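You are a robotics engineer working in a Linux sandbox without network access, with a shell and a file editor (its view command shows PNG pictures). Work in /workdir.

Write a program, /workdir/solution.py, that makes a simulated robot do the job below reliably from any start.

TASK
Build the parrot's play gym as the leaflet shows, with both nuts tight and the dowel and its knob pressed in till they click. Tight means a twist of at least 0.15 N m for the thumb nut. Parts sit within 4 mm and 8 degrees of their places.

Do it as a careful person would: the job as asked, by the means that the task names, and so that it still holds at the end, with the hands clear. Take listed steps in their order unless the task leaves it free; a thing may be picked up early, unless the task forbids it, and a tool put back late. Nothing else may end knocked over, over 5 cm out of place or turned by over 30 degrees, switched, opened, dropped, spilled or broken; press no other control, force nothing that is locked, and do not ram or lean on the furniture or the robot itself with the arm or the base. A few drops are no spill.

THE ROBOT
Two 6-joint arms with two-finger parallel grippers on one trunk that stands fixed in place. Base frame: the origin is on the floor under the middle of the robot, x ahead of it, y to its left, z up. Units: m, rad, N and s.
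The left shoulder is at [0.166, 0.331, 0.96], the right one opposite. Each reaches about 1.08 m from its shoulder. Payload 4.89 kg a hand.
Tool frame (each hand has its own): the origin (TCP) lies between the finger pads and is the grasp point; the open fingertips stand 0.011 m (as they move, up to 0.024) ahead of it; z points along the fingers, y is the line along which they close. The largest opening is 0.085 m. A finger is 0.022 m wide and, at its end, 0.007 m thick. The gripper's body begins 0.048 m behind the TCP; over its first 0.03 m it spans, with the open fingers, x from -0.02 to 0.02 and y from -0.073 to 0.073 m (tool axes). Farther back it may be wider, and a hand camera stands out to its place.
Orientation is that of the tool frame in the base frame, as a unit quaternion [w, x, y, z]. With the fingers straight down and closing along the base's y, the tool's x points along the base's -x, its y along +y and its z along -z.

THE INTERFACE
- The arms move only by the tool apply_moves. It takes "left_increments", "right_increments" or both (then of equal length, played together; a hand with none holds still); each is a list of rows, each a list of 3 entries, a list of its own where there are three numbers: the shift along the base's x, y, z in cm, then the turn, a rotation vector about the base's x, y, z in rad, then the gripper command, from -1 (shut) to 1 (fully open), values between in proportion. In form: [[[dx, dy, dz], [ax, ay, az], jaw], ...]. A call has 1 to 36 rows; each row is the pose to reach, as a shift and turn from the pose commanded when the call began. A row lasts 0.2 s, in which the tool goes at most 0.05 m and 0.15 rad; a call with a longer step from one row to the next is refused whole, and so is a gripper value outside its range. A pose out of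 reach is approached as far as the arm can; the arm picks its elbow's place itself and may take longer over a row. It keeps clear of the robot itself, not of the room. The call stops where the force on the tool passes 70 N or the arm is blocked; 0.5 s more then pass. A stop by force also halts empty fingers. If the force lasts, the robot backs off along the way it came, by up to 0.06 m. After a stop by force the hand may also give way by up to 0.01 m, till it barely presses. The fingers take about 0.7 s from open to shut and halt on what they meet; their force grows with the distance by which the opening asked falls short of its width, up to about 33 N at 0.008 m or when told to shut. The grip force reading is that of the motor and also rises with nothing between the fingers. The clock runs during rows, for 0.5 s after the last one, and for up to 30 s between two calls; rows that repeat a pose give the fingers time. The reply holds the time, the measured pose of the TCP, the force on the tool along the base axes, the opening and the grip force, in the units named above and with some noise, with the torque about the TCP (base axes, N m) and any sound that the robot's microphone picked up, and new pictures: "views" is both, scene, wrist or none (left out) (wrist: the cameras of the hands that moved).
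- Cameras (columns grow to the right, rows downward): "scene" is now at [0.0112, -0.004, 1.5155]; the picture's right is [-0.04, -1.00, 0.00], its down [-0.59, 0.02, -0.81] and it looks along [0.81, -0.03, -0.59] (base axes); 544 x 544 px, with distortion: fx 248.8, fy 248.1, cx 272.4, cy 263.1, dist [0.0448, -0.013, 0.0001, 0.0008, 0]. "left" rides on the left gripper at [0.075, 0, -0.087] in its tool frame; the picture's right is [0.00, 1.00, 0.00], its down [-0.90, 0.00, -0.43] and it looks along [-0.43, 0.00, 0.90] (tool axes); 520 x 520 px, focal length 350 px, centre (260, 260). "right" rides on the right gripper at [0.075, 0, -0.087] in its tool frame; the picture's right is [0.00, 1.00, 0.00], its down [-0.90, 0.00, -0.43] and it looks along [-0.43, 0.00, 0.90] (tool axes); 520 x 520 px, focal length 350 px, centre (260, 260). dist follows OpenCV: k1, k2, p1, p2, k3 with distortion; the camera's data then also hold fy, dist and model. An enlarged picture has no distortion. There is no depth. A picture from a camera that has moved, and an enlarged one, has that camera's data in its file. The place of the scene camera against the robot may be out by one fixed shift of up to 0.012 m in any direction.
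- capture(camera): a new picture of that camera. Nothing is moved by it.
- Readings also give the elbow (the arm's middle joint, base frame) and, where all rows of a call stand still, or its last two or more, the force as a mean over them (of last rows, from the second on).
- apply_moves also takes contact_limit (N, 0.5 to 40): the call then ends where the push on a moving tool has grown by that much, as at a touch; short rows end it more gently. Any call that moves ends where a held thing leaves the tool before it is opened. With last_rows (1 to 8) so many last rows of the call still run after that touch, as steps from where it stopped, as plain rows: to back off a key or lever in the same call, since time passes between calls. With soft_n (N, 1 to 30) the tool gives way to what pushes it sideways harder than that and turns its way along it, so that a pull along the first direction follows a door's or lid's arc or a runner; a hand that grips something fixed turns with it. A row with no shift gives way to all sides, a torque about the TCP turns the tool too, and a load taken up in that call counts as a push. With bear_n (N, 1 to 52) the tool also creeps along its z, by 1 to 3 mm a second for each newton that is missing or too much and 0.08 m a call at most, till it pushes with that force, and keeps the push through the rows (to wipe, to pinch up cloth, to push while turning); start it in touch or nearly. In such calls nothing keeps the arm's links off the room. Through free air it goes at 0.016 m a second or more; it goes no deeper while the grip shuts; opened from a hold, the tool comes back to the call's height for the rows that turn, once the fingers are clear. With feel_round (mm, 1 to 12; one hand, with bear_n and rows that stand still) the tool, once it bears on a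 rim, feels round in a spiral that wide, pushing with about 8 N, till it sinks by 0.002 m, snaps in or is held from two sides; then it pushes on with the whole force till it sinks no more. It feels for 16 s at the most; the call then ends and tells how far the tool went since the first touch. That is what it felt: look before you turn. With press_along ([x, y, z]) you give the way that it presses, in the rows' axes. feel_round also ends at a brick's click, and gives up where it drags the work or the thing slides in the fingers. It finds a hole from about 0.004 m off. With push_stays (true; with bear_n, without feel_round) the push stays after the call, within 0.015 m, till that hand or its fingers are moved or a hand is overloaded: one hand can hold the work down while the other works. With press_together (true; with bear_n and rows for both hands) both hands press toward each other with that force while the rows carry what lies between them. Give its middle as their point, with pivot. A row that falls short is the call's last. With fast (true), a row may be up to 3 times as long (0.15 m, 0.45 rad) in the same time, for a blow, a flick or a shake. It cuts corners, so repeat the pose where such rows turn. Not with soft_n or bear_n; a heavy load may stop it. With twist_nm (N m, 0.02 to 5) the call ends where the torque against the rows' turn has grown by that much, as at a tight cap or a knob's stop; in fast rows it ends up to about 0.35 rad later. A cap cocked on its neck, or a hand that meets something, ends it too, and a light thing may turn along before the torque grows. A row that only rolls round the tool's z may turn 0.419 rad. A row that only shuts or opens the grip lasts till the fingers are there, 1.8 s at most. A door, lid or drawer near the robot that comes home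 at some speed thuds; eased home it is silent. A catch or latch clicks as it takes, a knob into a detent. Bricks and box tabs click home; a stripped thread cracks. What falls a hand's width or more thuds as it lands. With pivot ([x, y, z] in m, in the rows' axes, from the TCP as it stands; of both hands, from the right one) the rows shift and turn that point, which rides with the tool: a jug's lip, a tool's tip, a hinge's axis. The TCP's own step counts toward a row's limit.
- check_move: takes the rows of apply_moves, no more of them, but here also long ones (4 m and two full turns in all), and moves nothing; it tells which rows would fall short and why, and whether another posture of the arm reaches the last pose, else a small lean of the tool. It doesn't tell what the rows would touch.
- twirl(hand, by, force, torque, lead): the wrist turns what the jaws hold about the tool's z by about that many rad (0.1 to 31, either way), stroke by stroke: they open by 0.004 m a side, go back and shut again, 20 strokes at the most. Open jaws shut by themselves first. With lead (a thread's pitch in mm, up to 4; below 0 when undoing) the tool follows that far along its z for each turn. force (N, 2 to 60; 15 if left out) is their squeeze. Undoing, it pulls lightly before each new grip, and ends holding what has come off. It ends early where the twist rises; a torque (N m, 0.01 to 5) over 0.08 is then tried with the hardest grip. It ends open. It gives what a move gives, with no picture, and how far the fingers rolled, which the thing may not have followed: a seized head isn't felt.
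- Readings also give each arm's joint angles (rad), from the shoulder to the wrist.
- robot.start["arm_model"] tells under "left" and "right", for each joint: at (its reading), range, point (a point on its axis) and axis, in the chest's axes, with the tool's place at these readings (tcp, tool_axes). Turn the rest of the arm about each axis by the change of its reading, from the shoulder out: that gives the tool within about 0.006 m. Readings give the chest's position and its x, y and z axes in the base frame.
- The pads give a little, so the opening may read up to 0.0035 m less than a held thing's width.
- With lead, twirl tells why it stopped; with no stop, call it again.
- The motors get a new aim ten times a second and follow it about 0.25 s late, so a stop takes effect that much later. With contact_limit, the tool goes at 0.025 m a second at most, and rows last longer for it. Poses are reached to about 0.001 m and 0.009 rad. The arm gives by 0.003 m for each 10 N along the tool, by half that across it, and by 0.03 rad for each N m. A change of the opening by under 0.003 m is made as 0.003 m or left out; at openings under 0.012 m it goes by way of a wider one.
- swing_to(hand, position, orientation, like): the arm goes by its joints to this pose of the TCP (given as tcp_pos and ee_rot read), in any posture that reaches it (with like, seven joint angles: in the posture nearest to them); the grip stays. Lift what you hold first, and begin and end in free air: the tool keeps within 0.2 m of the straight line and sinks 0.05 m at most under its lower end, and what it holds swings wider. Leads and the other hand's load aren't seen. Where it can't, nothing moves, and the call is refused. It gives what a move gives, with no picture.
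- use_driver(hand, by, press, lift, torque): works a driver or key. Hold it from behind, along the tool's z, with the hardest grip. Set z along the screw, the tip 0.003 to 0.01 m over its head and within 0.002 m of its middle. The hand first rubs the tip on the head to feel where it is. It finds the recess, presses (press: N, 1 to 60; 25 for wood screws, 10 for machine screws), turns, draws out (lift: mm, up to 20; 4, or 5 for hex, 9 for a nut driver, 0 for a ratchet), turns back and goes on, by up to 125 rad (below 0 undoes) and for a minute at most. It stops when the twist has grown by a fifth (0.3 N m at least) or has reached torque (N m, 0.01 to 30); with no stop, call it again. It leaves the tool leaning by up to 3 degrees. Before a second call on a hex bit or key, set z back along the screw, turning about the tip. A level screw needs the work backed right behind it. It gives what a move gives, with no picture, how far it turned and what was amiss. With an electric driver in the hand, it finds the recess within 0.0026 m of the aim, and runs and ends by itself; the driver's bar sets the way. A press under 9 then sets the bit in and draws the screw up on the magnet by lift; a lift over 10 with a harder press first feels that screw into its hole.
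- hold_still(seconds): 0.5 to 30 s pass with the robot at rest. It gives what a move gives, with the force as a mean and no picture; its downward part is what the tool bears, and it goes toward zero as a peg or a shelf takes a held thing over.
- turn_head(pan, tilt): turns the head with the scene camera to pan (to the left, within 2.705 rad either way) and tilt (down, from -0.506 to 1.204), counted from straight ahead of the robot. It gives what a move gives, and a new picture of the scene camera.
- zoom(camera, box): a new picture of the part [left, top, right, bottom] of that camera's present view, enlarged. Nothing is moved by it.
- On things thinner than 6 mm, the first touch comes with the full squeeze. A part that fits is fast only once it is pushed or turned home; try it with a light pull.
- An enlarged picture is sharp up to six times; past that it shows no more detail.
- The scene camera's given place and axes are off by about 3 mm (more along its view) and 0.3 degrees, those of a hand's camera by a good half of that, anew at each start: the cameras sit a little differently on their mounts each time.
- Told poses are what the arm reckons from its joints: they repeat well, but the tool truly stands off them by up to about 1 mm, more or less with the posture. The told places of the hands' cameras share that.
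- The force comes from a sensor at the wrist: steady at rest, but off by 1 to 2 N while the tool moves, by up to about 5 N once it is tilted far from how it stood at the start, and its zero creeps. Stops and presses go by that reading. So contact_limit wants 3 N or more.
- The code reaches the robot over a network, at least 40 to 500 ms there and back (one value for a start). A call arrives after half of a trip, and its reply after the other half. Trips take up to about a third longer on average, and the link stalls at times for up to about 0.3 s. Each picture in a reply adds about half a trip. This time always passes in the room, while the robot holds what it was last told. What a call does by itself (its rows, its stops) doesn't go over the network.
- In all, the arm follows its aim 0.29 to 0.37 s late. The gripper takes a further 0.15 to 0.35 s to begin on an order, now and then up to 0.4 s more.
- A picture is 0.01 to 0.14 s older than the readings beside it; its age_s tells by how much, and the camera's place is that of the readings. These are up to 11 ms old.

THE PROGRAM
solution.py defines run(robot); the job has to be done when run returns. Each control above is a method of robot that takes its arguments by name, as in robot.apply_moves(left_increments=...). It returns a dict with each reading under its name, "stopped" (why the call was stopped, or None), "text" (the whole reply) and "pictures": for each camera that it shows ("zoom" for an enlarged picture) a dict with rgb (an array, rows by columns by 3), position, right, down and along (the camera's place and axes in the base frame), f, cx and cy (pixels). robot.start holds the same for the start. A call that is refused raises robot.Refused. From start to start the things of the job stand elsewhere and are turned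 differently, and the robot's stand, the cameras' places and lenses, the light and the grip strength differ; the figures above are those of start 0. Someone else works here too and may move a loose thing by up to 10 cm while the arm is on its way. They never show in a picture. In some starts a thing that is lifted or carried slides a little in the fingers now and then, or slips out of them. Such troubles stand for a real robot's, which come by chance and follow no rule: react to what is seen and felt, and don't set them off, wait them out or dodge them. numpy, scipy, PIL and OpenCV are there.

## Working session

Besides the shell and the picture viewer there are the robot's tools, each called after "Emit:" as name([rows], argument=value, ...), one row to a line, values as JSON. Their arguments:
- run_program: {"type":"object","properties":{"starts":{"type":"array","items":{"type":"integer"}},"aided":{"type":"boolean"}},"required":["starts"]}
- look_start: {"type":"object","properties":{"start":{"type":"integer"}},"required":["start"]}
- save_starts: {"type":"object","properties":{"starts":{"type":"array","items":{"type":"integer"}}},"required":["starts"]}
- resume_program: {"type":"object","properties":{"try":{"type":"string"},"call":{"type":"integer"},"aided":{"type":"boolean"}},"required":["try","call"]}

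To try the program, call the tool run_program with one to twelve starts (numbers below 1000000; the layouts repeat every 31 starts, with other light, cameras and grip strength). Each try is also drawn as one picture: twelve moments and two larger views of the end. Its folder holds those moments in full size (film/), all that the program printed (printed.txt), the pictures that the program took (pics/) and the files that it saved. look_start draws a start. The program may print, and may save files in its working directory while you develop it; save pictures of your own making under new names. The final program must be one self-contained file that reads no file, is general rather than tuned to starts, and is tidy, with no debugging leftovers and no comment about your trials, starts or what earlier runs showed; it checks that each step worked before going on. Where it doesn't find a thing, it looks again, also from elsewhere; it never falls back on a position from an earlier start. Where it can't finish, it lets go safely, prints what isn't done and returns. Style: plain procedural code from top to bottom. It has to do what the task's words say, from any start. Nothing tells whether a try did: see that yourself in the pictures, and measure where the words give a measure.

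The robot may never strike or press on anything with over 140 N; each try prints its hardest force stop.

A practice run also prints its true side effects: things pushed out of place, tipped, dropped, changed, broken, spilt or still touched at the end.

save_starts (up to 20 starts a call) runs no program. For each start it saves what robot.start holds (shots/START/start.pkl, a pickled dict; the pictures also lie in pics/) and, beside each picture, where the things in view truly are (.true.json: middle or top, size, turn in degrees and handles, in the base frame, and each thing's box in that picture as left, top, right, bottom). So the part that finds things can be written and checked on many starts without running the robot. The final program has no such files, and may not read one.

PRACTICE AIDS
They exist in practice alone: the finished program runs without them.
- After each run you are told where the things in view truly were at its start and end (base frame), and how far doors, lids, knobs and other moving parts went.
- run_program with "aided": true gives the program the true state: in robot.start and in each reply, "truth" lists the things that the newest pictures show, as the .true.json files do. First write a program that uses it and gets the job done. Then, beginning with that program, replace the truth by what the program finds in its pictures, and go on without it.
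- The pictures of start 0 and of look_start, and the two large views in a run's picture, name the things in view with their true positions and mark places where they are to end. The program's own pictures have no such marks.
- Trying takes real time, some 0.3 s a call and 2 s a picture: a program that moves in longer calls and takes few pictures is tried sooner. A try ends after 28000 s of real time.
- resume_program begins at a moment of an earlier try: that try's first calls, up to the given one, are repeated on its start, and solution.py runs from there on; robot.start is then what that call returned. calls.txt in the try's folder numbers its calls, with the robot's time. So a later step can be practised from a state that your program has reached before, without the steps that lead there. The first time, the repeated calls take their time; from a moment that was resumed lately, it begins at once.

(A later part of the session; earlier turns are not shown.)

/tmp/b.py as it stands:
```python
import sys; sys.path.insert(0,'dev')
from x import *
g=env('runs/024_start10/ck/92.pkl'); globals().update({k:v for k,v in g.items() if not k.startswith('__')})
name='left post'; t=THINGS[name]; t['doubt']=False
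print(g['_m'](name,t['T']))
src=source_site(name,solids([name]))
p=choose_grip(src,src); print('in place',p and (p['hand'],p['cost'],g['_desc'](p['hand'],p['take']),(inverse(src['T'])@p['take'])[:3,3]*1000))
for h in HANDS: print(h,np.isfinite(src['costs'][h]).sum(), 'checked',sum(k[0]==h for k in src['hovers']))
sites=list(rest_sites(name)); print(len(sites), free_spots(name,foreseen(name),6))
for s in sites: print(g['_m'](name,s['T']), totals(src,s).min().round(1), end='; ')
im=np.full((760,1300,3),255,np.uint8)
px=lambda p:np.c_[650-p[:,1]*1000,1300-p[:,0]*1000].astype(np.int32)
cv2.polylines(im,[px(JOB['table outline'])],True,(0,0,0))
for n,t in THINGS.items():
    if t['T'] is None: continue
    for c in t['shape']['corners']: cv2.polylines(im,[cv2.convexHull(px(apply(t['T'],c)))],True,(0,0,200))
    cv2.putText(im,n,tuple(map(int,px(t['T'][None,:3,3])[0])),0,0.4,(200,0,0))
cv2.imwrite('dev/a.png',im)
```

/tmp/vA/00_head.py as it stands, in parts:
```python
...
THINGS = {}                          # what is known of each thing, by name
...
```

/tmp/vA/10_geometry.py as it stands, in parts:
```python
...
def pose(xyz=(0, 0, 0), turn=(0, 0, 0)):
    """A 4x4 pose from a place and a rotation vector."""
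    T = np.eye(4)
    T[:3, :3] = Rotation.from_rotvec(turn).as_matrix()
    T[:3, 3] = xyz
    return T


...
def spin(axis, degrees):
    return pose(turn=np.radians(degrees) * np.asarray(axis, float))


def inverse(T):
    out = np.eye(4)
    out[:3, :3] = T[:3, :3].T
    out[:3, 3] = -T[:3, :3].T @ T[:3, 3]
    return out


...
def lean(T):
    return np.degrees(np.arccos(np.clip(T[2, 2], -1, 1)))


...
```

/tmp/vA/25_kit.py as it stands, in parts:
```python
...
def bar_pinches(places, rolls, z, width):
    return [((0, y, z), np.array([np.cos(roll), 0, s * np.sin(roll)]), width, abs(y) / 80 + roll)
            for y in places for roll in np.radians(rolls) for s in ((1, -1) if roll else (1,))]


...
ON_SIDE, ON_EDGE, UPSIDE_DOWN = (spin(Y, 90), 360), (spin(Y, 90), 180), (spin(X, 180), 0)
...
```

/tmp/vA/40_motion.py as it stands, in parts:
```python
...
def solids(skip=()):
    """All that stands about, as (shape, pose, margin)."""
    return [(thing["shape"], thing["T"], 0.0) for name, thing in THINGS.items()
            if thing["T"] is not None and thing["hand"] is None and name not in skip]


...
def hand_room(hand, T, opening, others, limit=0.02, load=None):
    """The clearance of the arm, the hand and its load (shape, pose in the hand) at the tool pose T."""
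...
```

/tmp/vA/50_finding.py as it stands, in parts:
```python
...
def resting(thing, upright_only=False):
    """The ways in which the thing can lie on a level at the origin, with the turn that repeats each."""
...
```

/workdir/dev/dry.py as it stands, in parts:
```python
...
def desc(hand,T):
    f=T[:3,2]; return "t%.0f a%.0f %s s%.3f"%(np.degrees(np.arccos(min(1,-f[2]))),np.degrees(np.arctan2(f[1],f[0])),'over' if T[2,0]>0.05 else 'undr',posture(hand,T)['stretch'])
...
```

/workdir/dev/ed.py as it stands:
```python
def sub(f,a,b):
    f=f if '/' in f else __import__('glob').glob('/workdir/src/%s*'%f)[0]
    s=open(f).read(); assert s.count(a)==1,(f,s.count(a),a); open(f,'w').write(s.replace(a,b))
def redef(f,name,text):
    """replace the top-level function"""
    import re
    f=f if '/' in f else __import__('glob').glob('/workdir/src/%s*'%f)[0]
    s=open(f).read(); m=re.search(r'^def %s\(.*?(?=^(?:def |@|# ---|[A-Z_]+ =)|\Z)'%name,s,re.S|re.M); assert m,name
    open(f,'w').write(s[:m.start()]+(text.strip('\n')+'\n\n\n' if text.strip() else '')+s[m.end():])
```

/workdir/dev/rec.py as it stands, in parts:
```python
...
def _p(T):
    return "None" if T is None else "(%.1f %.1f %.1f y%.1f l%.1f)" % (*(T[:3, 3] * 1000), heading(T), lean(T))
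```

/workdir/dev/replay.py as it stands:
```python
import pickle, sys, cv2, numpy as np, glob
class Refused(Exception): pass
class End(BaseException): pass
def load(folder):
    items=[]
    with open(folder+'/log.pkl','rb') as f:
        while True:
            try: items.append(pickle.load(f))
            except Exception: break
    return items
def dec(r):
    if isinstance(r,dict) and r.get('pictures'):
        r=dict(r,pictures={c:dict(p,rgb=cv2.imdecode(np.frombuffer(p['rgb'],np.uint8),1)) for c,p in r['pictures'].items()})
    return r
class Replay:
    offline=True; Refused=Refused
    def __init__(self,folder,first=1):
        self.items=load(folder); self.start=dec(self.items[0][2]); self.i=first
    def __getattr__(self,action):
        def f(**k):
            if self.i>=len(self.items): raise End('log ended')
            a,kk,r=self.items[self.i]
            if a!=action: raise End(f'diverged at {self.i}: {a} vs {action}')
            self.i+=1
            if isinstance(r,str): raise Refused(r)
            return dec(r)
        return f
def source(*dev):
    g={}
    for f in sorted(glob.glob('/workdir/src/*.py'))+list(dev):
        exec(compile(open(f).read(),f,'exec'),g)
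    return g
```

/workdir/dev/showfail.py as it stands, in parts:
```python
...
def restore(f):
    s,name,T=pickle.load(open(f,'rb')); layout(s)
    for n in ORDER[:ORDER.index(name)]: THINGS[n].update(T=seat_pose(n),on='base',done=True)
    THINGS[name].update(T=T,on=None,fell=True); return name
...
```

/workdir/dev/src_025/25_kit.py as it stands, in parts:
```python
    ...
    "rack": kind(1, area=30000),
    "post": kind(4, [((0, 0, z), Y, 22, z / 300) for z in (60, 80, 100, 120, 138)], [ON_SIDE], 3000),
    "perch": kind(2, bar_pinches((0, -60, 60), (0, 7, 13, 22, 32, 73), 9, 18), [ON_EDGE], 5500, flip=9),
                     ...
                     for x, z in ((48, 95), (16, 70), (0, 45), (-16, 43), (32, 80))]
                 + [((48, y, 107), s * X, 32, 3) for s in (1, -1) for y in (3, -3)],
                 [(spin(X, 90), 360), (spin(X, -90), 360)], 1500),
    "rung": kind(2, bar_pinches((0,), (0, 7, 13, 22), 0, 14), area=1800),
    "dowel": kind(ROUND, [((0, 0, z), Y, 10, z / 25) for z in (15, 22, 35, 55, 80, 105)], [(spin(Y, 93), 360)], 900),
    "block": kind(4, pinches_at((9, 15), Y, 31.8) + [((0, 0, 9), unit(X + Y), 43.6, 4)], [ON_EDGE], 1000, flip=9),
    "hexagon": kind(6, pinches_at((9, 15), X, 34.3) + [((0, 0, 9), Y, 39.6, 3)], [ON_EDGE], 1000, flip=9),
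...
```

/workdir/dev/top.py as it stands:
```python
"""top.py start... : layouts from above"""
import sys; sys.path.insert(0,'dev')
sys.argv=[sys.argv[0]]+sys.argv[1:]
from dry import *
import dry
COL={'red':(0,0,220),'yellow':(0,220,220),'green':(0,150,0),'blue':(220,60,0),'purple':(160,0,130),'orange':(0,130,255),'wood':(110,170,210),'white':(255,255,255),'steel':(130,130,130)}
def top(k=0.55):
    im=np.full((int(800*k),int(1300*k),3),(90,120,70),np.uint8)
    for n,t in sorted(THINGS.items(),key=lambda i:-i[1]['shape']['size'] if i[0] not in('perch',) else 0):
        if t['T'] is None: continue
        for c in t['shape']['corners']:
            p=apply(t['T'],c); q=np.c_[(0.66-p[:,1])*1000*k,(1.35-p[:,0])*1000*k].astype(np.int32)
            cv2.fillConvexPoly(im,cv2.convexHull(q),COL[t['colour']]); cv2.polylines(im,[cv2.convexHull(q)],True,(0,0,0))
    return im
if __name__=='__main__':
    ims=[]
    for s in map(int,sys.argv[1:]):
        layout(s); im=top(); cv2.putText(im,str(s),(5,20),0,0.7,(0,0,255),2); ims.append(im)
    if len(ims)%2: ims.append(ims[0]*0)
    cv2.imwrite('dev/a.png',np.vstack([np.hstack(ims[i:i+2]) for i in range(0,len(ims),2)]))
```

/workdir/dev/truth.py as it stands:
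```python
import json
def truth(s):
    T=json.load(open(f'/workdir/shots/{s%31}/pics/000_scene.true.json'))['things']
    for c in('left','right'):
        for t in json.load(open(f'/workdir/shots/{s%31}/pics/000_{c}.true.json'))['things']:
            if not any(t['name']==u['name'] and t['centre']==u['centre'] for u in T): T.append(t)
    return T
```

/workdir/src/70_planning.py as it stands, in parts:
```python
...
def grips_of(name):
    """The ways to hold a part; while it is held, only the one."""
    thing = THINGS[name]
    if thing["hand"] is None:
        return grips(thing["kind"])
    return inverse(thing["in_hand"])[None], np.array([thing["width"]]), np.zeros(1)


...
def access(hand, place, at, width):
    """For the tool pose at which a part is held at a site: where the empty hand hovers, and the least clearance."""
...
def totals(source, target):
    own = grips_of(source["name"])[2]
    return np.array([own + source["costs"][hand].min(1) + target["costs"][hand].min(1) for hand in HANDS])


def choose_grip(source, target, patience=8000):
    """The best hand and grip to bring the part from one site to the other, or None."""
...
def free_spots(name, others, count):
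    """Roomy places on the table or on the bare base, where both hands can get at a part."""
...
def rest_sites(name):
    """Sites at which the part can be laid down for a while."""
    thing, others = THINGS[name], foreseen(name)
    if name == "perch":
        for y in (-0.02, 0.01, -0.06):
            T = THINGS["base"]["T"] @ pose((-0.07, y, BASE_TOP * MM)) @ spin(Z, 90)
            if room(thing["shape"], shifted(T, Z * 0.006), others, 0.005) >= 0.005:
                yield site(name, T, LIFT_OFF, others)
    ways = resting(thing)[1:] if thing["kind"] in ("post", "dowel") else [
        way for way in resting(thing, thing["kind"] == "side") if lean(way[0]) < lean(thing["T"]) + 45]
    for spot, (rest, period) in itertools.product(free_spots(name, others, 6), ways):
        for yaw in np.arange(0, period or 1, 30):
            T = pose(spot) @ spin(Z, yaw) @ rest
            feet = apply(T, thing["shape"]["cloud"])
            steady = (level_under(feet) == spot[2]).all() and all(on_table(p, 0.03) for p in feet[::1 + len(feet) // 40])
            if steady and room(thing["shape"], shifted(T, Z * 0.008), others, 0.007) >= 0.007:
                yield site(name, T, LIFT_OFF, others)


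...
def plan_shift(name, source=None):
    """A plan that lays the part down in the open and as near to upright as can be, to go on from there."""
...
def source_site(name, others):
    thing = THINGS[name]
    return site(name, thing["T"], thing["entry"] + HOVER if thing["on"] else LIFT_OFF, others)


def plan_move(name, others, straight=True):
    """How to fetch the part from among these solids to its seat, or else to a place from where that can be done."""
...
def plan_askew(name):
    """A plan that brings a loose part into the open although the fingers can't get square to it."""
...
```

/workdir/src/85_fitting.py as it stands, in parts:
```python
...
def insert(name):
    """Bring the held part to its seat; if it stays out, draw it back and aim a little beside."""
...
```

View /workdir/dev/a.png

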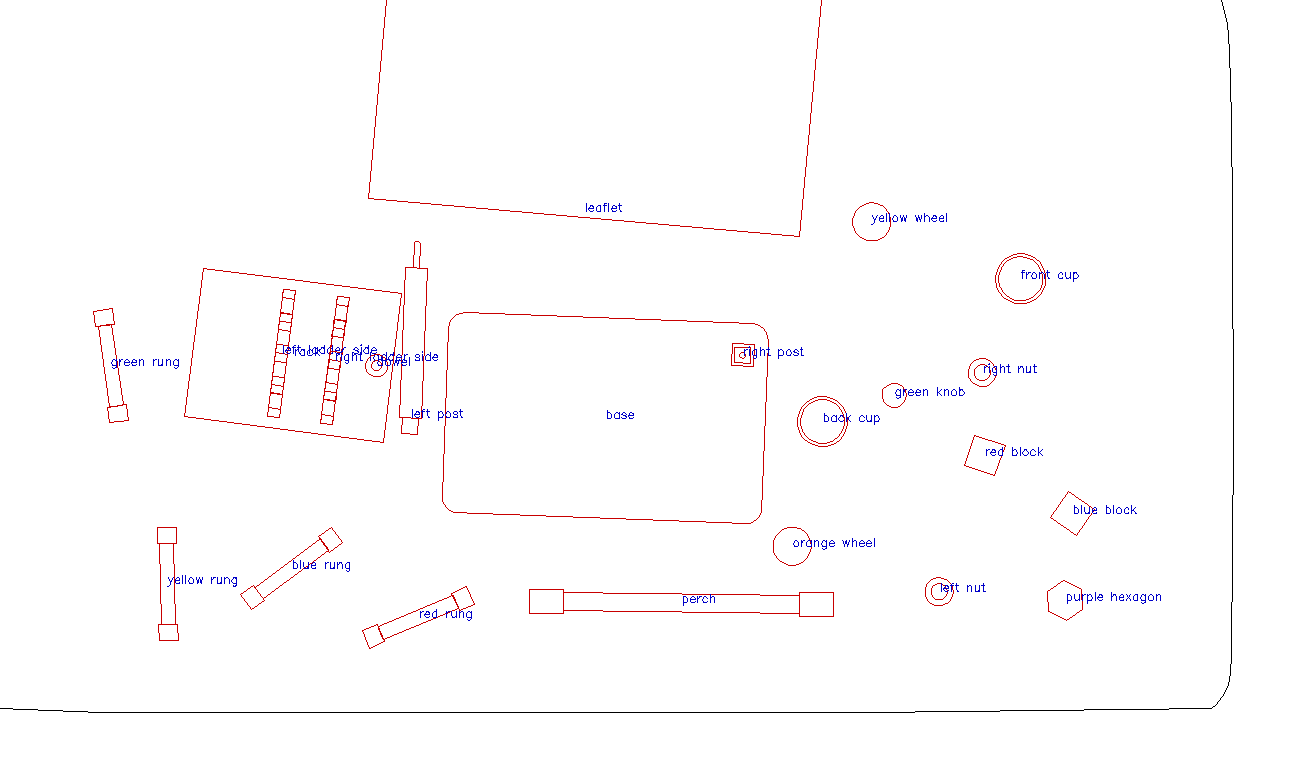

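```bash
cd /workdir && cat dev/drop.py; sed -n 1,51p dev/dry.py; sed -n 77,120p dev/dry.py; cat dev/showfail.py
```

```text
"""drop.py seed count [kinds] : does the planner get fallen parts to their seats?"""
from dry import *
def fallen(name,rng,way=None):
    th=THINGS[name]; ways=resting(th)[th['kind'] in('post','side','dowel'):]
    a,b=th['T'][:3,3],seat_pose(name)[:3,3]
    for _ in range(300):
        k=rng.integers(len(ways)) if way is None else way%len(ways)
        p=a+(b-a)*rng.uniform()+rng.normal(0,0.03,3); p[2]=0.74
        yaw=rng.uniform(0,360) if th['kind']!='perch' else rng.normal(0,20)
        T=pose(p)@spin(Z,yaw)@ways[k][0]; skin=th['shape']['skin']
        best=None
        for ax in ([Z] if th['shape']['size']<0.05 else [np.cross(Z,unit((T[:3,:3]@(th['shape']['high']-th['shape']['low']>0.105))*[1,1,0]))]):
            for tilt in ([0] if ax is Z else np.arange(-24,25,1.0)):
                U=turned(T,ax*np.radians(tilt),p); c=apply(U,skin); U=shifted(U,Z*(level_under(c)-c[:,2]).max())
                h=apply(U,th['shape']['middle'])[2]
                if best is None or h<best[0]-1e-5: best=h,U,tilt
        T=best[1]
        if th['shape']['size']<0.05 and np.ptp(level_under(apply(T,skin)))>0: continue
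        if room(th['shape'],T,solids([name,'base','rack']),0.002)>=0.002 and on_table(p,0.04): return T,k,best[2]
if __name__=='__main__':
  rng=np.random.default_rng(int(sys.argv[1])); kinds=sys.argv[3:] or ['post','perch','nut','side','rung','dowel','block','hexagon','wheel','knob','cup']
  for i in range(int(sys.argv[2])):
    kind_=kinds[i%len(kinds)]; s=int(rng.integers(20)); layout(s)
    name=rng.choice([n for n in ORDER if THINGS[n]['kind']==kind_])
    for n in ORDER[:ORDER.index(name)]: THINGS[n].update(T=seat_pose(n),on='base',done=True)
    T,k,tilt=fallen(name,rng); th=THINGS[name]; th.update(T=T,on=None); out=[]; t0=time.time()
    for _ in range(4):
        p=plan_move(name,solids([name])) or plan_shift(name,source_site(name,solids([name])))
        if p is None: out.append('FAIL'); pickle.dump((s,name,th['T']),open('dev/fail_%s_%s.pkl'%(sys.argv[1],i),'wb')); break
        out.append('%s c%.1f %s>%s%s'%(p['hand'][0],p['cost'],desc(p['hand'],p['take'])[:3],desc(p['hand'],p['leave'])[:3],'' if p['final'] else ' l%.0f'%lean(p['target']['T'])))
        th['T']=p['target']['T']
        if p['final']: break
    else: out.append('LOOP')
    print(i,s,name,(apply(T,th['shape']['middle'])*1000).round(),'l%.0f'%lean(T),'tilt',tilt,'|',' ; '.join(out),'%.0fs'%(time.time()-t0),flush=True)
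"""Kinematic dry run of the planner on true layouts."""
import sys,time,pickle; sys.path.insert(0,'dev')
from replay import *
from truth import truth
g=source('dev/rec.py'); globals().update(g); _p=g['_p']
NM={'play gym base':'base','long perch':'perch','blue chew block':'blue block','red chew block':'red block','purple chew block':'purple hexagon','orange chew wheel':'orange wheel','yellow chew wheel':'yellow wheel'}
def put_tool(hand,T):
    q=Rotation.from_matrix(T[:3,:3]).as_quat()
    JOB['reading'][hand+'_tcp_pos']=T[:3,3]; JOB['reading'][hand+'_ee_rot']=q[[3,0,1,2]]
def layout(s):
    class R: start=pickle.load(open(f'shots/{s%31}/start.pkl','rb'))
    set_up(R)
    for h in HANDS: put_tool(h,PARKED[h])
    tr=truth(s); cups=['back cup','front cup']; nuts=['left nut','right nut']
    for t in tr:
        n=NM.get(t['name'],t['name'])
        if n=='feed cup': n=cups.pop(0) if cups else None
        if n and 'nut' in n: n=nuts.pop(0) if nuts else None
        if n in THINGS and n!='dowel':
            sh=THINGS[n]['shape']; THINGS[n]['T']=pose([*t['centre'][:2],0.74-sh['low'][2]])@spin(Z,t['yaw']+90)
    posts=sorted([t for t in tr if t['name']=='perch post'],key=lambda t:t['centre'][0])
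    yaw=np.degrees(np.arctan2(*(np.array(posts[1]['centre'])-posts[0]['centre'])[1::-1]))
    R_=pose([*posts[0]['centre'][:2],0.74])@spin(Z,yaw)@pose([0.035,-0.068,0])
    THINGS['rack'].update(T=R_,shape=shapes()['rack'])
    for n,p in RACK_PLACES.items(): THINGS[n].update(T=R_@pose(np.array([*p,RACK_TOP])*MM),on='rack')
    JOB['table outline']=np.array([(0.575,-0.62),(1.33,-0.62),(1.33,0.64),(0.575,0.64)],np.float32); JOB['right end']=-0.77
    b=THINGS['base']['T']
    add_thing('leaflet','leaflet','white',make_shape([slab([(-6,0),(-6,8),(150,275),(260,275),(260,0)],(-218,218),[0,2,1])],spacing=50,mesh=15))
    THINGS['leaflet']['T'],JOB['table outline']=pickle.load(open('dev/leaf.pkl','rb'))[s]; JOB['right end']=JOB['table outline'][:,1].min()-0.15
    rng=np.random.default_rng(s)
    for n,t in THINGS.items():
        while t['T'] is None:
            T=pose([rng.uniform(0.66,1.05),rng.uniform(-0.45,-0.1),0.74-t['shape']['low'][2]])
            if room(t['shape'],T,solids(),0.016)>=0.016 and level_under(T[:3,3])<0.741: t['T']=T
    a,b=THINGS['left nut'],THINGS['right nut']
    if a['T'][1,3]<b['T'][1,3]: a['T'],b['T']=b['T'],a['T']
def desc(hand,T):
    f=T[:3,2]; return "t%.0f a%.0f %s s%.3f"%(np.degrees(np.arccos(min(1,-f[2]))),np.degrees(np.arctan2(f[1],f[0])),'over' if T[2,0]>0.05 else 'undr',posture(hand,T)['stretch'])
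def disturb(s,what,out):
    if what:
        rng=np.random.default_rng(s)
        for n in ([what] if what in THINGS else [n for n in ORDER if not THINGS[n]['on'] and rng.random()<0.3]):
            th=THINGS[n]; oth=solids([n]+[m for m in ORDER if THINGS[m]['on']==n])
            for _ in range(300):
                a=rng.uniform(0,2*np.pi); d=rng.uniform(0.05,0.1)*np.array([np.cos(a),np.sin(a),0])
                T=shifted(th['T']@spin(Z,rng.uniform(-20,20)),d)
                if room(th['shape'],T,oth,0.008)>=0.008 and all(on_table(p,0.01) for p in apply(T,th['shape']['cloud'])[::7]):
                    settle(n,T); out.append('moved %s %s'%(n,_p(T)) if what in THINGS else n); break
    if remoteness(THINGS['base']['T'])>LONG_REACH:
        sh=best_shift(remoteness,solids(['base'])); out.append('remote %.3f %s'%(remoteness(THINGS['base']['T']),sh if sh is None else sh.round(2)))
        if sh is not None: settle('base',shifted(THINGS['base']['T'],sh))
            if sh is not None: settle('base',shifted(THINGS['base']['T'],sh)); out.append('later %s %s'%(name,sh.round(2)))
        for k in range(3):
            t0=time.time()
            p=plan_move(name,solids([name])) or plan_shift(name, source_site(name, solids([name]))) or plan_askew(name)
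            if p is None and ORDER.index(name)<6:
                sh=best_shift(lambda T:-room(th['shape'],th['T'],[(shapes()['base'],T,0)],0.03),solids(['base']+[m for m in ORDER if THINGS[m]['on']=='base']))
                if sh is not None: settle('base',shifted(THINGS['base']['T'],sh)); out.append('SLID %s'%sh.round(2)); continue
            if p is None: out.append('FAIL '+name); break
            p['T']=p['target']['T']
            if verbose: print(f"{name:18s} {p['hand']:5s} cost {p['cost']:.1f} {desc(p['hand'],p['take'])} -> {desc(p['hand'],p['leave'])} {'' if p['final'] else 'STAGE '+_p(p['T'])} grip {(inverse(p['T'])@p['leave'])[:3,3]*1000//1} {time.time()-t0:.1f}s")
            if not p['final']: out.append('stage %s %.1f'%(name,p['cost']))
            elif p['cost']>6.5: out.append('%s %.1f'%(name,p['cost']))
            th.update(T=p['T'],on=None)
            if p['final']: break
        th.update(T=seat_pose(name),on='base',done=True)
    print(s,_p(THINGS['base']['T']),'%.0fs'%(time.time()-t00),out,flush=True)
from top import *
import top as tp
def restore(f):
    s,name,T=pickle.load(open(f,'rb')); layout(s)
    for n in ORDER[:ORDER.index(name)]: THINGS[n].update(T=seat_pose(n),on='base',done=True)
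    THINGS[name].update(T=T,on=None,fell=True); return name
if __name__=='__main__':
    ims=[]
    for f in sys.argv[1:]:
        name=restore(f); th=THINGS[name]; im=tp.top(0.8); k=0.8
        for c in th['shape']['corners']:
            p=apply(th['T'],c); q=np.c_[(0.66-p[:,1])*1000*k,(1.35-p[:,0])*1000*k].astype(np.int32); cv2.polylines(im,[cv2.convexHull(q)],True,(255,0,255),2)
        im=im[170:600,80:680].copy(); cv2.putText(im,f[9:-4]+' '+name,(5,20),0,0.7,(0,0,255),2); ims.append(im)
    while len(ims)%3: ims.append(ims[0]*0)
    cv2.imwrite('dev/a.png',np.vstack([np.hstack(ims[i:i+3]) for i in range(0,len(ims),3)]))
```

```bash
cd /workdir && python - <<'E'
import sys; sys.path.insert(0,'dev')
from ed import *
sub('25','''[((0, 0, z), Y, 22, z / 300) for z in (60, 80, 100, 120, 138)]''','''[((0, 0, z), Y, 22, z / 300 + 2 * (z < 50)) for z in (12, 35, 60, 80, 100, 120, 138)]''')
sub('dev/drop.py','''source_site(name,solids([name])))
''','''source_site(name,solids([name]))) or plan_askew(name)
''')
E
rm dev/fail_*.pkl; export OMP_NUM_THREADS=1; python /tmp/b.py 2>&1 | head -2 | cut -c1-300;  (timeout 550 python dev/drop.py 11 110 > /tmp/d11.txt 2>&1 & timeout 550 python dev/drop.py 12 110 > /tmp/d12.txt 2>&1; wait); cat /tmp/d11.txt /tmp/d12.txt | wc -l;  grep -E "FAIL|LOOP|Error" /tmp/d11.txt /tmp/d12.txt
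```

```text
(962 236 752 y-2 l90)
in place None
136
/tmp/d11.txt:3 5 right ladder side [836. -17. 771.] l90 tilt 0.0 | FAIL 5s
/tmp/d11.txt:25 13 left ladder side [845. 193. 771.] l90 tilt 0.0 | FAIL 4s
/tmp/d11.txt:27 12 dowel [944. 218. 770.] l97 tilt 4.0 | FAIL 20s
/tmp/d11.txt:33 11 left post [987. 406. 772.] l90 tilt 0.0 | FAIL 7s
/tmp/d11.txt:36 4 left ladder side [815. 251. 771.] l89 tilt -2.0 | FAIL 5s
/tmp/d11.txt:37 19 blue rung [917. 171. 774.] l0 tilt 0.0 | FAIL 5s
/tmp/d11.txt:47 12 right ladder side [872. 385. 767.] l90 tilt 0.0 | FAIL 3s
/tmp/d11.txt:69 12 left ladder side [826. 220. 771.] l90 tilt 0.0 | FAIL 2s
/tmp/d12.txt:17 11 blue block [880.  22. 781.] l90 tilt 0 | FAIL 55s
/tmp/d12.txt:27 18 dowel [838. -59. 774.] l93 tilt 0.0 | FAIL 18s
/tmp/d12.txt:36 16 right ladder side [891. 241. 771.] l90 tilt 0.0 | FAIL 1s
/tmp/d12.txt:38 18 dowel [916. -13. 774.] l93 tilt 0.0 | FAIL 12s
/tmp/d12.txt:58 7 left ladder side [871. 141. 771.] l90 tilt 0.0 | FAIL 3s
```

```bash
cd /workdir && for f in runs/0{16,17,18,19,20,21,22,23,24,25}_start*/trace.txt; do awk -v f=$(echo $f | cut -d/ -f2) '/take True/{t=$1" "$2} /DROP/{d=1} /left the tool/{r=$0} /slipped out/{ if(!d) {sub(/.*MISHAP in play the /,""); print f, "take@"t, substr(r,1,45), $0}; d=0; r=""}' $f; done | cut -c1-170
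```

```text
016_start0 take@[180 416s] [181 419s]   STOP stopped in row 9 (left hand dowel has slipped out of the fingers
018_start4 take@[64 176s] [65 178s]   STOP stopped in row 8 (left hand) perch has slipped out of the fingers
018_start8 take@[39 118s] [40 122s]   STOP stopped in row 17 (left hand right post has slipped out of the fingers
020_start4 take@[60 157s] [78 191s]   STOP stopped in row 6 (left hand) perch has slipped out of the fingers
020_start4 take@[633 1510s] [634 1512s]   STOP stopped in row 7 (right ha dowel has slipped out of the fingers
024_start13 take@[857 2174s] [858 2177s]   STOP stopped in row 6 (left han yellow wheel has slipped out of the fingers
024_start13 take@[917 2370s] [918 2372s]   STOP stopped in row 5 (right ha red block has slipped out of the fingers
024_start13 take@[930 2393s] [931 2396s]   STOP stopped in row 11 (right h red block has slipped out of the fingers
025_start37 take@[97 225s] [98 228s]   STOP stopped in row 5 (left hand) perch has slipped out of the fingers
025_start37 take@[111 274s] [112 278s]   STOP stopped in row 4 (right han perch has slipped out of the fingers
025_start39 take@[524 1329s] [525 1332s]   STOP stopped in row 4 (right ha yellow wheel has slipped out of the fingers
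```

```bash
cd /workdir && export OMP_NUM_THREADS=1 && python dev/showfail.py dev/fail_11_{3,25,36,47,69}.pkl dev/fail_12_{36,58}.pkl dev/fail_11_{27,33,37}.pkl dev/fail_12_{27,38}.pkl && python -c "
import cv2; im=cv2.imread('dev/a.png'); print(im.shape); cv2.imwrite('dev/a.png',cv2.resize(im,None,fx=0.8,fy=0.8,interpolation=cv2.INTER_AREA))"
```

```text
(1720, 1800, 3)
```

View /workdir/dev/a.png

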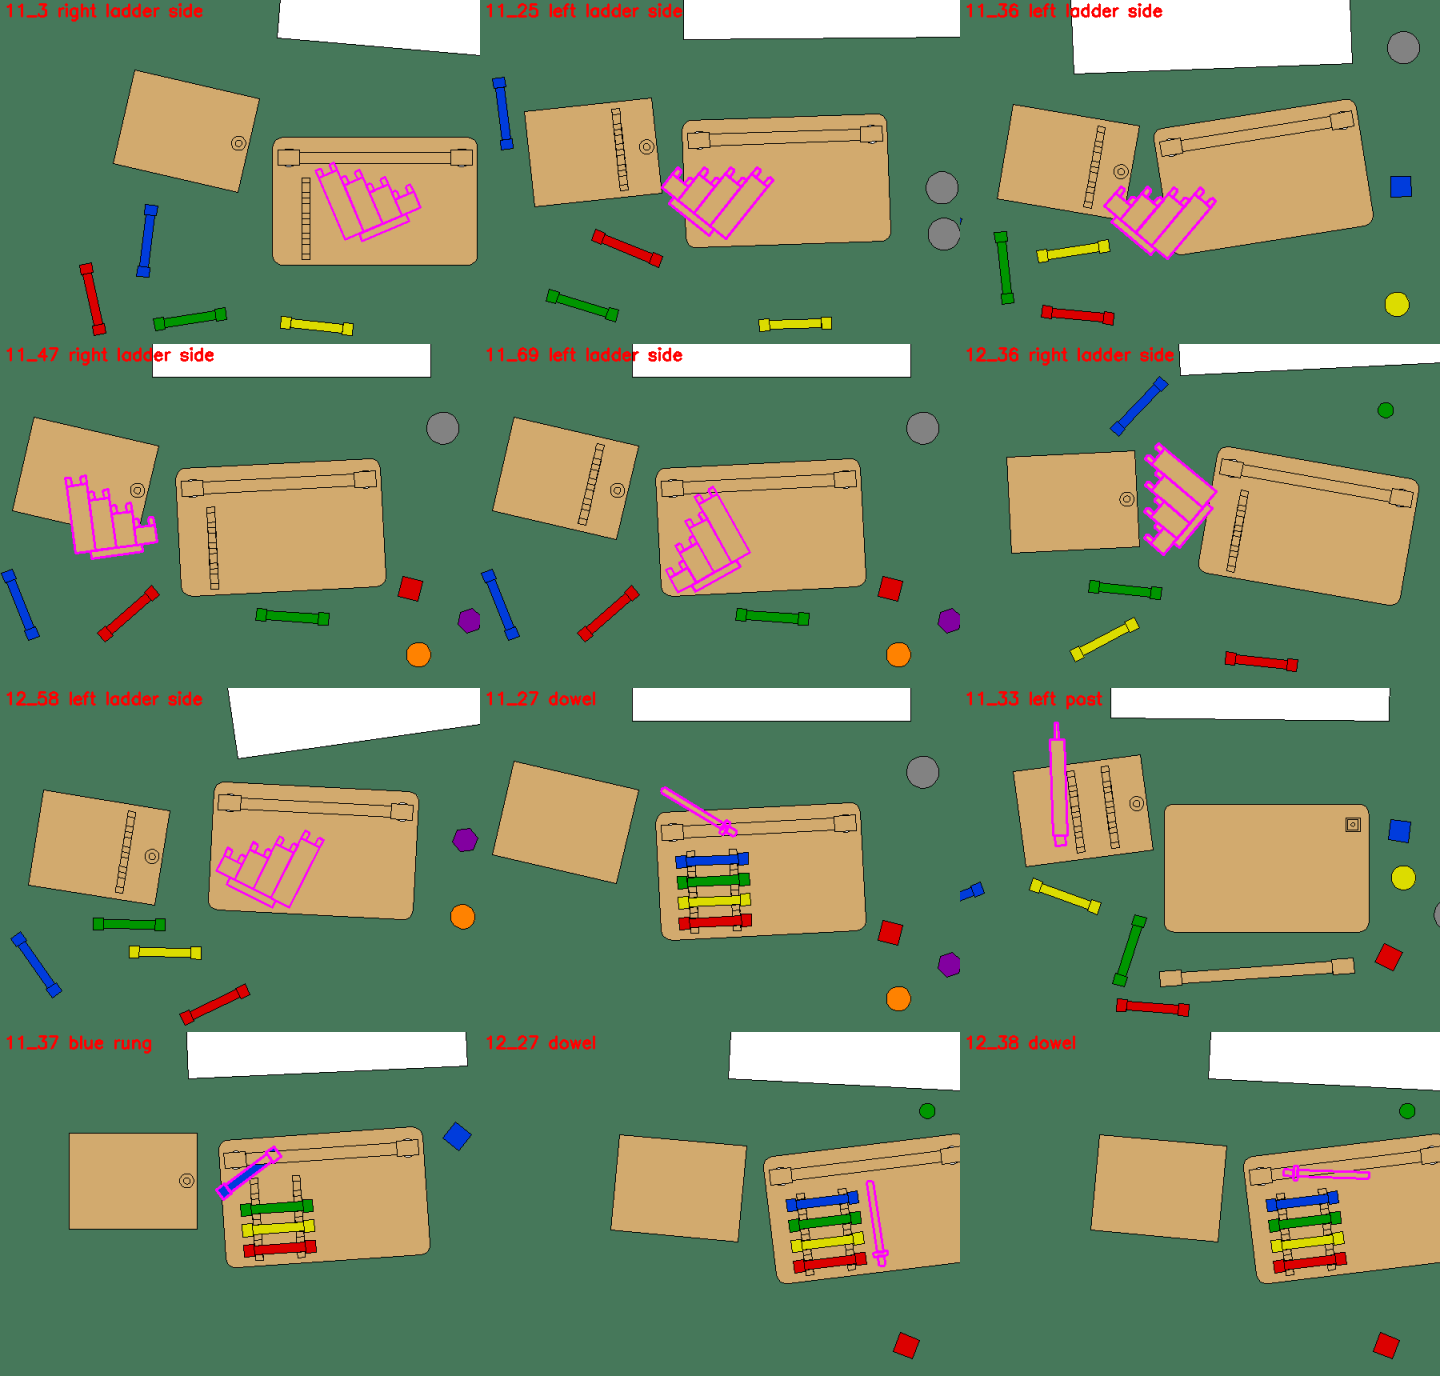

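```bash
cd /workdir && cat > dev/why.py <<'E'
from showfail import *
for f in sys.argv[1:]:
    name=restore(f); th=THINGS[name]; t0=time.time()
    src=source_site(name,solids([name])); p=choose_grip(src,src)
    sites=list(rest_sites(name))
    good=sum(np.isfinite(totals(src,s).min()) for s in sites)
    q=plan_move(name,solids([name])) or plan_shift(name,source_site(name,solids([name]))) or plan_askew(name)
    print(f[9:-4],name,'in place:',p and (p['hand'],round(p['cost'],1),desc(p['hand'],p['take']),((inverse(src['T'])@p['take'])[:3,3]*1000).round()),'sites',len(sites),'with bound',good,'| plan',q and (round(q['cost'],1),_p(q['target']['T'])),'%.0fs'%(time.time()-t0),flush=True)
E
export OMP_NUM_THREADS=1; (python dev/why.py dev/fail_11_*.pkl > /tmp/w1 2>&1 & python dev/why.py dev/fail_12_*.pkl > /tmp/w2 2>&1; wait); cat /tmp/w1 /tmp/w2; grep side /tmp/d11.txt /tmp/d12.txt | grep -v FAIL | cut -c1-200; grep -n -A22 "^def resting" src/*.py | cut -d- -f3-
```

```text
11_25 left ladder side in place: ('left', np.float64(6.5), 't10 a-39 undr s0.707', array([ 48., -24., 110.])) sites 50 with bound 0 | plan None 7s
11_27 dowel in place: None sites 33 with bound 0 | plan None 22s
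11_3 right ladder side in place: None sites 26 with bound 0 | plan None 2s
11_33 left post in place: None sites 4 with bound 0 | plan None 8s
11_36 left ladder side in place: ('left', np.float64(4.4), 't2 a-85 undr s0.692', array([ 48., -23., 107.])) sites 50 with bound 18 | plan None 5s
11_37 blue rung in place: None sites 33 with bound 0 | plan None 7s
11_47 right ladder side in place: ('left', np.float64(5.0), 't0 a0 undr s0.752', array([ 48.,  23., 107.])) sites 33 with bound 0 | plan None 3s
11_69 left ladder side in place: ('left', np.float64(8.5), 't40 a29 undr s0.659', array([ 48., -23.,  99.])) sites 33 with bound 0 | plan None 3s
12_17 blue block in place: None sites 54 with bound 0 | plan None 54s
12_27 dowel in place: None sites 33 with bound 0 | plan None 21s
12_36 right ladder side in place: ('left', np.float64(5.2), 't10 a50 undr s0.790', array([ 48., -23., 104.])) sites 34 with bound 0 | plan None 5s
12_38 dowel in place: None sites 33 with bound 0 | plan None 11s
12_58 left ladder side in place: ('left', np.float64(6.6), 't10 a-27 undr s0.754', array([ 48., -23., 104.])) sites 36 with bound 0 | plan None 4s
/tmp/d11.txt:14 11 right ladder side [843.  95. 771.] l90 tilt 0.0 | r c8.9 t50>t40 l0 ; l c0.8 t10>t10 3s
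/tmp/d11.txt:58 5 right ladder side [829. 205. 769.] l91 tilt 2.0 | l c7.7 t61>t30 l0 ; r c0.9 t10>t10 1s
/tmp/d12.txt:3 5 right ladder side [1000.  207.  767.] l90 tilt 0.0 | l c8.5 t60>t30 l0 ; r c0.9 t10>t10 4s
/tmp/d12.txt:14 17 left ladder side [839.  46. 771.] l90 tilt 0.0 | r c8.8 t30>t60 l0 ; l c0.8 t10>t10 3s
/tmp/d12.txt:25 4 right ladder side [895. 132. 771.] l90 tilt 0.0 | l c8.8 t50>t40 l0 ; l c0.8 t10>t10 3s
/tmp/d12.txt:47 8 right ladder side [848.  48. 771.] l90 tilt 0.0 | l c8.8 t60>t30 l0 ; l c0.8 t10>t10 3s
src/50_finding.py:101:def resting(thing, upright_only=False):
    """The ways in which the thing can lie on a level at the origin, with the turn that repeats each."""
    ways = []
    for T, period in KINDS[thing["kind"]]["rests"][:1 if upright_only else None]:
        cloud = apply(T, thing["shape"]["cloud"])
        ways.append((shifted(T, [*-(cloud.min(0) + cloud.max(0))[:2] / 2, -cloud[:, 2].min()]), period))
    return ways


def level_under(points):
    """The height of the table, or of the board that lies on it, at these places."""
    level = np.full(np.shape(points)[:-1], JOB["table"])
    for board in map(THINGS.get, BOARDS):
        if board["T"] is not None:
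            high = shapes()[board["kind"]]["high"]
            over = (np.abs(apply(inverse(board["T"]), points)[..., :2]) < high[:2]).all(-1)
            level = np.where(over, JOB["table"] + high[2], level)
    return level


def level_moves(thing, T):
    """The moves on a level that change how the thing looks."""
    return MOVES[:2] if len(KINDS[thing["kind"]]["turns"]) == ROUND and abs(T[2, 2]) > 0.996 else FLAT_MOVES
```

```bash
cd /workdir && grep -n "resting(" src/*.py && python - <<'E'
import sys; sys.path.insert(0,'dev')
from ed import *
sub('25','''[((0, 0, z), Y, 22, z / 300 + 2 * (z < 50)) for z in (12, 35, 60, 80, 100, 120, 138)], [ON_SIDE], 3000),''',
'''[((0, 0, z), Y, 22, z / 300 + 2 * (z < 50)) for z in (12, 35, 60, 80, 100, 120, 138)]
                 + [((0, 0, -9), Y, 16, 4)], [ON_SIDE], 3000),''')
sub('25','''                 + [((48, y, 107), s * X, 32, 3) for s in (1, -1) for y in (3, -3)],
''','''                 + [((48, y, 107), s * X, 32, 3) for s in (1, -1) for y in (3, -3)]
                 + [((-56, y, 20), s * Z, 40, 5) for s in (1, -1) for y in (3, -3)],
''')
sub('25','''bar_pinches((0,), (0, 7, 13, 22), 0, 14), area=1800),''','''bar_pinches((0,), (0, 7, 13, 22), 0, 14) + [((0, y, 0), X, 19, 4) for y in (49, -49)], area=1800),''')
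sub('25','''for z in (15, 22, 35, 55, 80, 105)], [(spin(Y, 93), 360)], 900),''','''for z in (15, 22, 35, 55, 80, 105)]
                  + [((0, 0, 3.7), Y, 22, 5)], [(spin(Y, 93), 360)], 900),''')
sub('70','''    ways = resting(thing)[1:] if thing["kind"] in ("post", "dowel") else [
        way for way in resting(thing, thing["kind"] == "side") if lean(way[0]) < lean(thing["T"]) + 45]
    for spot, (rest, period) in itertools.product(free_spots(name, others, 6), ways):
        for yaw in np.arange(0, period or 1, 30):
            T = pose(spot) @ spin(Z, yaw) @ rest
''','''    rests = resting(thing)[1:] if thing["kind"] in ("post", "dowel") else [
        way for way in resting(thing) if lean(way[0]) < lean(thing["T"]) + 45]
    for spot, (rest, period) in itertools.product(free_spots(name, others, 6), rests):
        for yaw in np.arange(0, period or 1, 30):
            T = pose(spot) @ spin(Z, yaw) @ rest
            if thing["kind"] == "side" and lean(T) > 45 and T[0, 2] > -0.4:
                continue                     # a flat side can only be stood up with its top towards the robot
''')
E
export OMP_NUM_THREADS=1; python /tmp/b.py 2>&1 | head -2 | cut -c1-300; (python dev/why.py dev/fail_11_*.pkl > /tmp/w1 2>&1 & python dev/why.py dev/fail_12_*.pkl > /tmp/w2 2>&1; wait); cat /tmp/w1 /tmp/w2
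```

```text
src/50_finding.py:101:def resting(thing, upright_only=False):
src/50_finding.py:167:        for rest, period in resting(thing, thing["last"] is None):
src/70_planning.py:166:    ways = resting(thing)[1:] if thing["kind"] in ("post", "dowel") else [
src/70_planning.py:167:        way for way in resting(thing, thing["kind"] == "side") if lean(way[0]) < lean(thing["T"]) + 45]
(962 236 752 y-2 l90)
in place None
Traceback (most recent call last):
  File "/workdir/dev/why.py", line 8, in <module>
    print(f[9:-4],name,'in place:',p and (p['hand'],round(p['cost'],1),desc(p['hand'],p['take']),((inverse(src['T'])@p['take'])[:3,3]*1000).round()),'sites',len(sites),'with bound',good,'| plan',q and (round(q['cost'],1),_p(q['target']['T'])),'%.0fs'%(time.time()-t0),flush=True)
                                                                                                                                                                                                                             ^^
NameError: name '_p' is not defined. Did you mean: 'np'?
12_17 blue block in place: None sites 54 with bound 0 | plan None 55s
12_27 dowel in place: None sites 33 with bound 0 | plan None 29s
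Traceback (most recent call last):
  File "/workdir/dev/why.py", line 8, in <module>
    print(f[9:-4],name,'in place:',p and (p['hand'],round(p['cost'],1),desc(p['hand'],p['take']),((inverse(src['T'])@p['take'])[:3,3]*1000).round()),'sites',len(sites),'with bound',good,'| plan',q and (round(q['cost'],1),_p(q['target']['T'])),'%.0fs'%(time.time()-t0),flush=True)
                                                                                                                                                                                                                             ^^
NameError: name '_p' is not defined. Did you mean: 'np'?
```

```bash
cd /workdir && sed -i "s/_p(q\['target'\]\['T'\])/g['_p'](q['target']['T'])/" dev/why.py && cat >> /tmp/b.py <<'E'
src=source_site(name,solids([name])); held,widths,own=grips_of(name)
for gi in np.where(widths<0.02)[0]:
    c=src['costs']['left'][gi]
    for k in np.where(np.isfinite(c))[0]:
        at=src['at'][gi,k]; o=widths[gi]+src['gap']
        print(gi,g['_desc']('left',at),(held[gi][:3,3]*1000).round(),{n:round(1000*hand_room('left',at,o,[(THINGS[n]['shape'],THINGS[n]['T'],0)],0.01),1) for n in ('rack','base','dowel','right ladder side','blue rung','red rung')}, access('left',src,at,widths[gi])[1])
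print((widths<0.02).sum())
E
export OMP_NUM_THREADS=1; python /tmp/b.py 2>&1 | tail -n +6 | cut -c1-250 | head -20; (python dev/why.py dev/fail_11_*.pkl > /tmp/w1 2>&1 & python dev/why.py dev/fail_12_3*.pkl dev/fail_12_58.pkl > /tmp/w2 2>&1; wait); cat /tmp/w1 /tmp/w2
```

```text
(650 0 752 y90 l90) inf; (650 0 752 y-90 l90) inf; (650 75 752 y90 l90) inf; (650 75 752 y-90 l90) inf; (825 0 777 y90 l90) inf; (825 0 777 y-90 l90) inf; (650 -75 752 y90 l90) inf; (650 -75 752 y-90 l90) inf; (650 150 752 y90 l90) inf; (650 150 752 
3801 t70 a-2 undr s0.583 [-13.   0. -25.] {'rack': np.float64(-42.0), 'base': np.float64(-42.0), 'dowel': np.float64(-42.0), 'right ladder side': np.float64(-42.0), 'blue rung': np.float64(-42.0), 'red rung': np.float64(-42.0)} 0.0
3807 t60 a-2 undr s0.571 [-17.   0. -24.] {'rack': np.float64(-5.6), 'base': np.float64(-5.6), 'dowel': np.float64(-5.6), 'right ladder side': np.float64(-5.6), 'blue rung': np.float64(-5.6), 'red rung': np.float64(-5.6)} 0.0
3823 t20 a-2 undr s0.632 [-17.   0. -23.] {'rack': np.float64(-1.3), 'base': np.float64(8.8), 'dowel': 10.0, 'right ladder side': 10.0, 'blue rung': 10.0, 'red rung': 10.0} 0.0
3828 t10 a-2 undr s0.672 [-19.   0. -20.] {'rack': np.float64(-1.3), 'base': np.float64(8.8), 'dowel': 10.0, 'right ladder side': 10.0, 'blue rung': 10.0, 'red rung': 10.0} 0.0
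3829 t10 a-2 undr s0.672 [-18.   0. -19.] {'rack': np.float64(-1.4), 'base': np.float64(8.8), 'dowel': 10.0, 'right ladder side': 10.0, 'blue rung': 10.0, 'red rung': 10.0} 0.0
3833 t0 a0 undr s0.717 [-21.   0. -16.] {'rack': np.float64(-1.4), 'base': np.float64(8.8), 'dowel': 10.0, 'right ladder side': 10.0, 'blue rung': 10.0, 'red rung': 10.0} 0.0
3834 t0 a0 undr s0.717 [-19.   0. -16.] {'rack': np.float64(-1.4), 'base': np.float64(8.8), 'dowel': 10.0, 'right ladder side': 10.0, 'blue rung': 10.0, 'red rung': 10.0} 0.0
3835 t0 a0 undr s0.717 [-17.   0. -16.] {'rack': np.float64(-1.4), 'base': np.float64(8.8), 'dowel': 10.0, 'right ladder side': 10.0, 'blue rung': 10.0, 'red rung': 10.0} 0.0
3838 t10 a178 over s0.765 [-22.   0. -12.] {'rack': np.float64(-1.4), 'base': np.float64(8.8), 'dowel': np.float64(9.0), 'right ladder side': 10.0, 'blue rung': 10.0, 'red rung': 10.0} 0.0
3839 t10 a178 over s0.765 [-20.   0. -13.] {'rack': np.float64(-1.4), 'base': np.float64(8.8), 'dowel': np.float64(8.1), 'right ladder side': 10.0, 'blue rung': 10.0, 'red rung': 10.0} 0.0
3840 t10 a178 over s0.764 [-18.   0. -13.] {'rack': np.float64(-1.4), 'base': np.float64(8.8), 'dowel': np.float64(6.9), 'right ladder side': 10.0, 'blue rung': 10.0, 'red rung': 10.0} 0.0
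131
11_25 left ladder side in place: ('left', np.float64(6.5), 't10 a-39 undr s0.707', array([ 48., -24., 110.])) sites 55 with bound 3 | plan (np.float64(7.6), '(851.5 -45.9 771.0 y30.0 l90.0)') 8s
11_27 dowel in place: None sites 33 with bound 0 | plan None 35s
11_3 right ladder side in place: None sites 26 with bound 0 | plan None 2s
11_33 left post in place: None sites 4 with bound 0 | plan None 9s
11_36 left ladder side in place: ('left', np.float64(4.4), 't2 a-85 undr s0.692', array([ 48., -23., 107.])) sites 57 with bound 21 | plan (np.float64(4.6), '(720.9 -26.5 746.0 y60.0 l90.0)') 4s
11_37 blue rung in place: None sites 33 with bound 0 | plan None 15s
11_47 right ladder side in place: ('left', np.float64(5.0), 't0 a0 undr s0.752', array([ 48.,  23., 107.])) sites 36 with bound 2 | plan (np.float64(5.3), '(826.5 145.9 771.0 y-30.0 l90.0)') 2s
11_69 left ladder side in place: ('left', np.float64(8.5), 't40 a29 undr s0.659', array([ 48., -23.,  99.])) sites 36 with bound 1 | plan (np.float64(9.0), '(845.9 73.5 771.0 y60.0 l90.0)') 3s
12_36 right ladder side in place: ('left', np.float64(5.2), 't10 a50 undr s0.790', array([ 48., -23., 104.])) sites 37 with bound 2 | plan (np.float64(6.3), '(826.5 -45.9 771.0 y30.0 l90.0)') 6s
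12_38 dowel in place: None sites 33 with bound 0 | plan None 18s
12_58 left ladder side in place: ('left', np.float64(6.6), 't10 a-27 undr s0.754', array([ 48., -23., 104.])) sites 51 with bound 7 | plan (np.float64(5.7), '(701.5 29.1 746.0 y30.0 l90.0)') 2s
```

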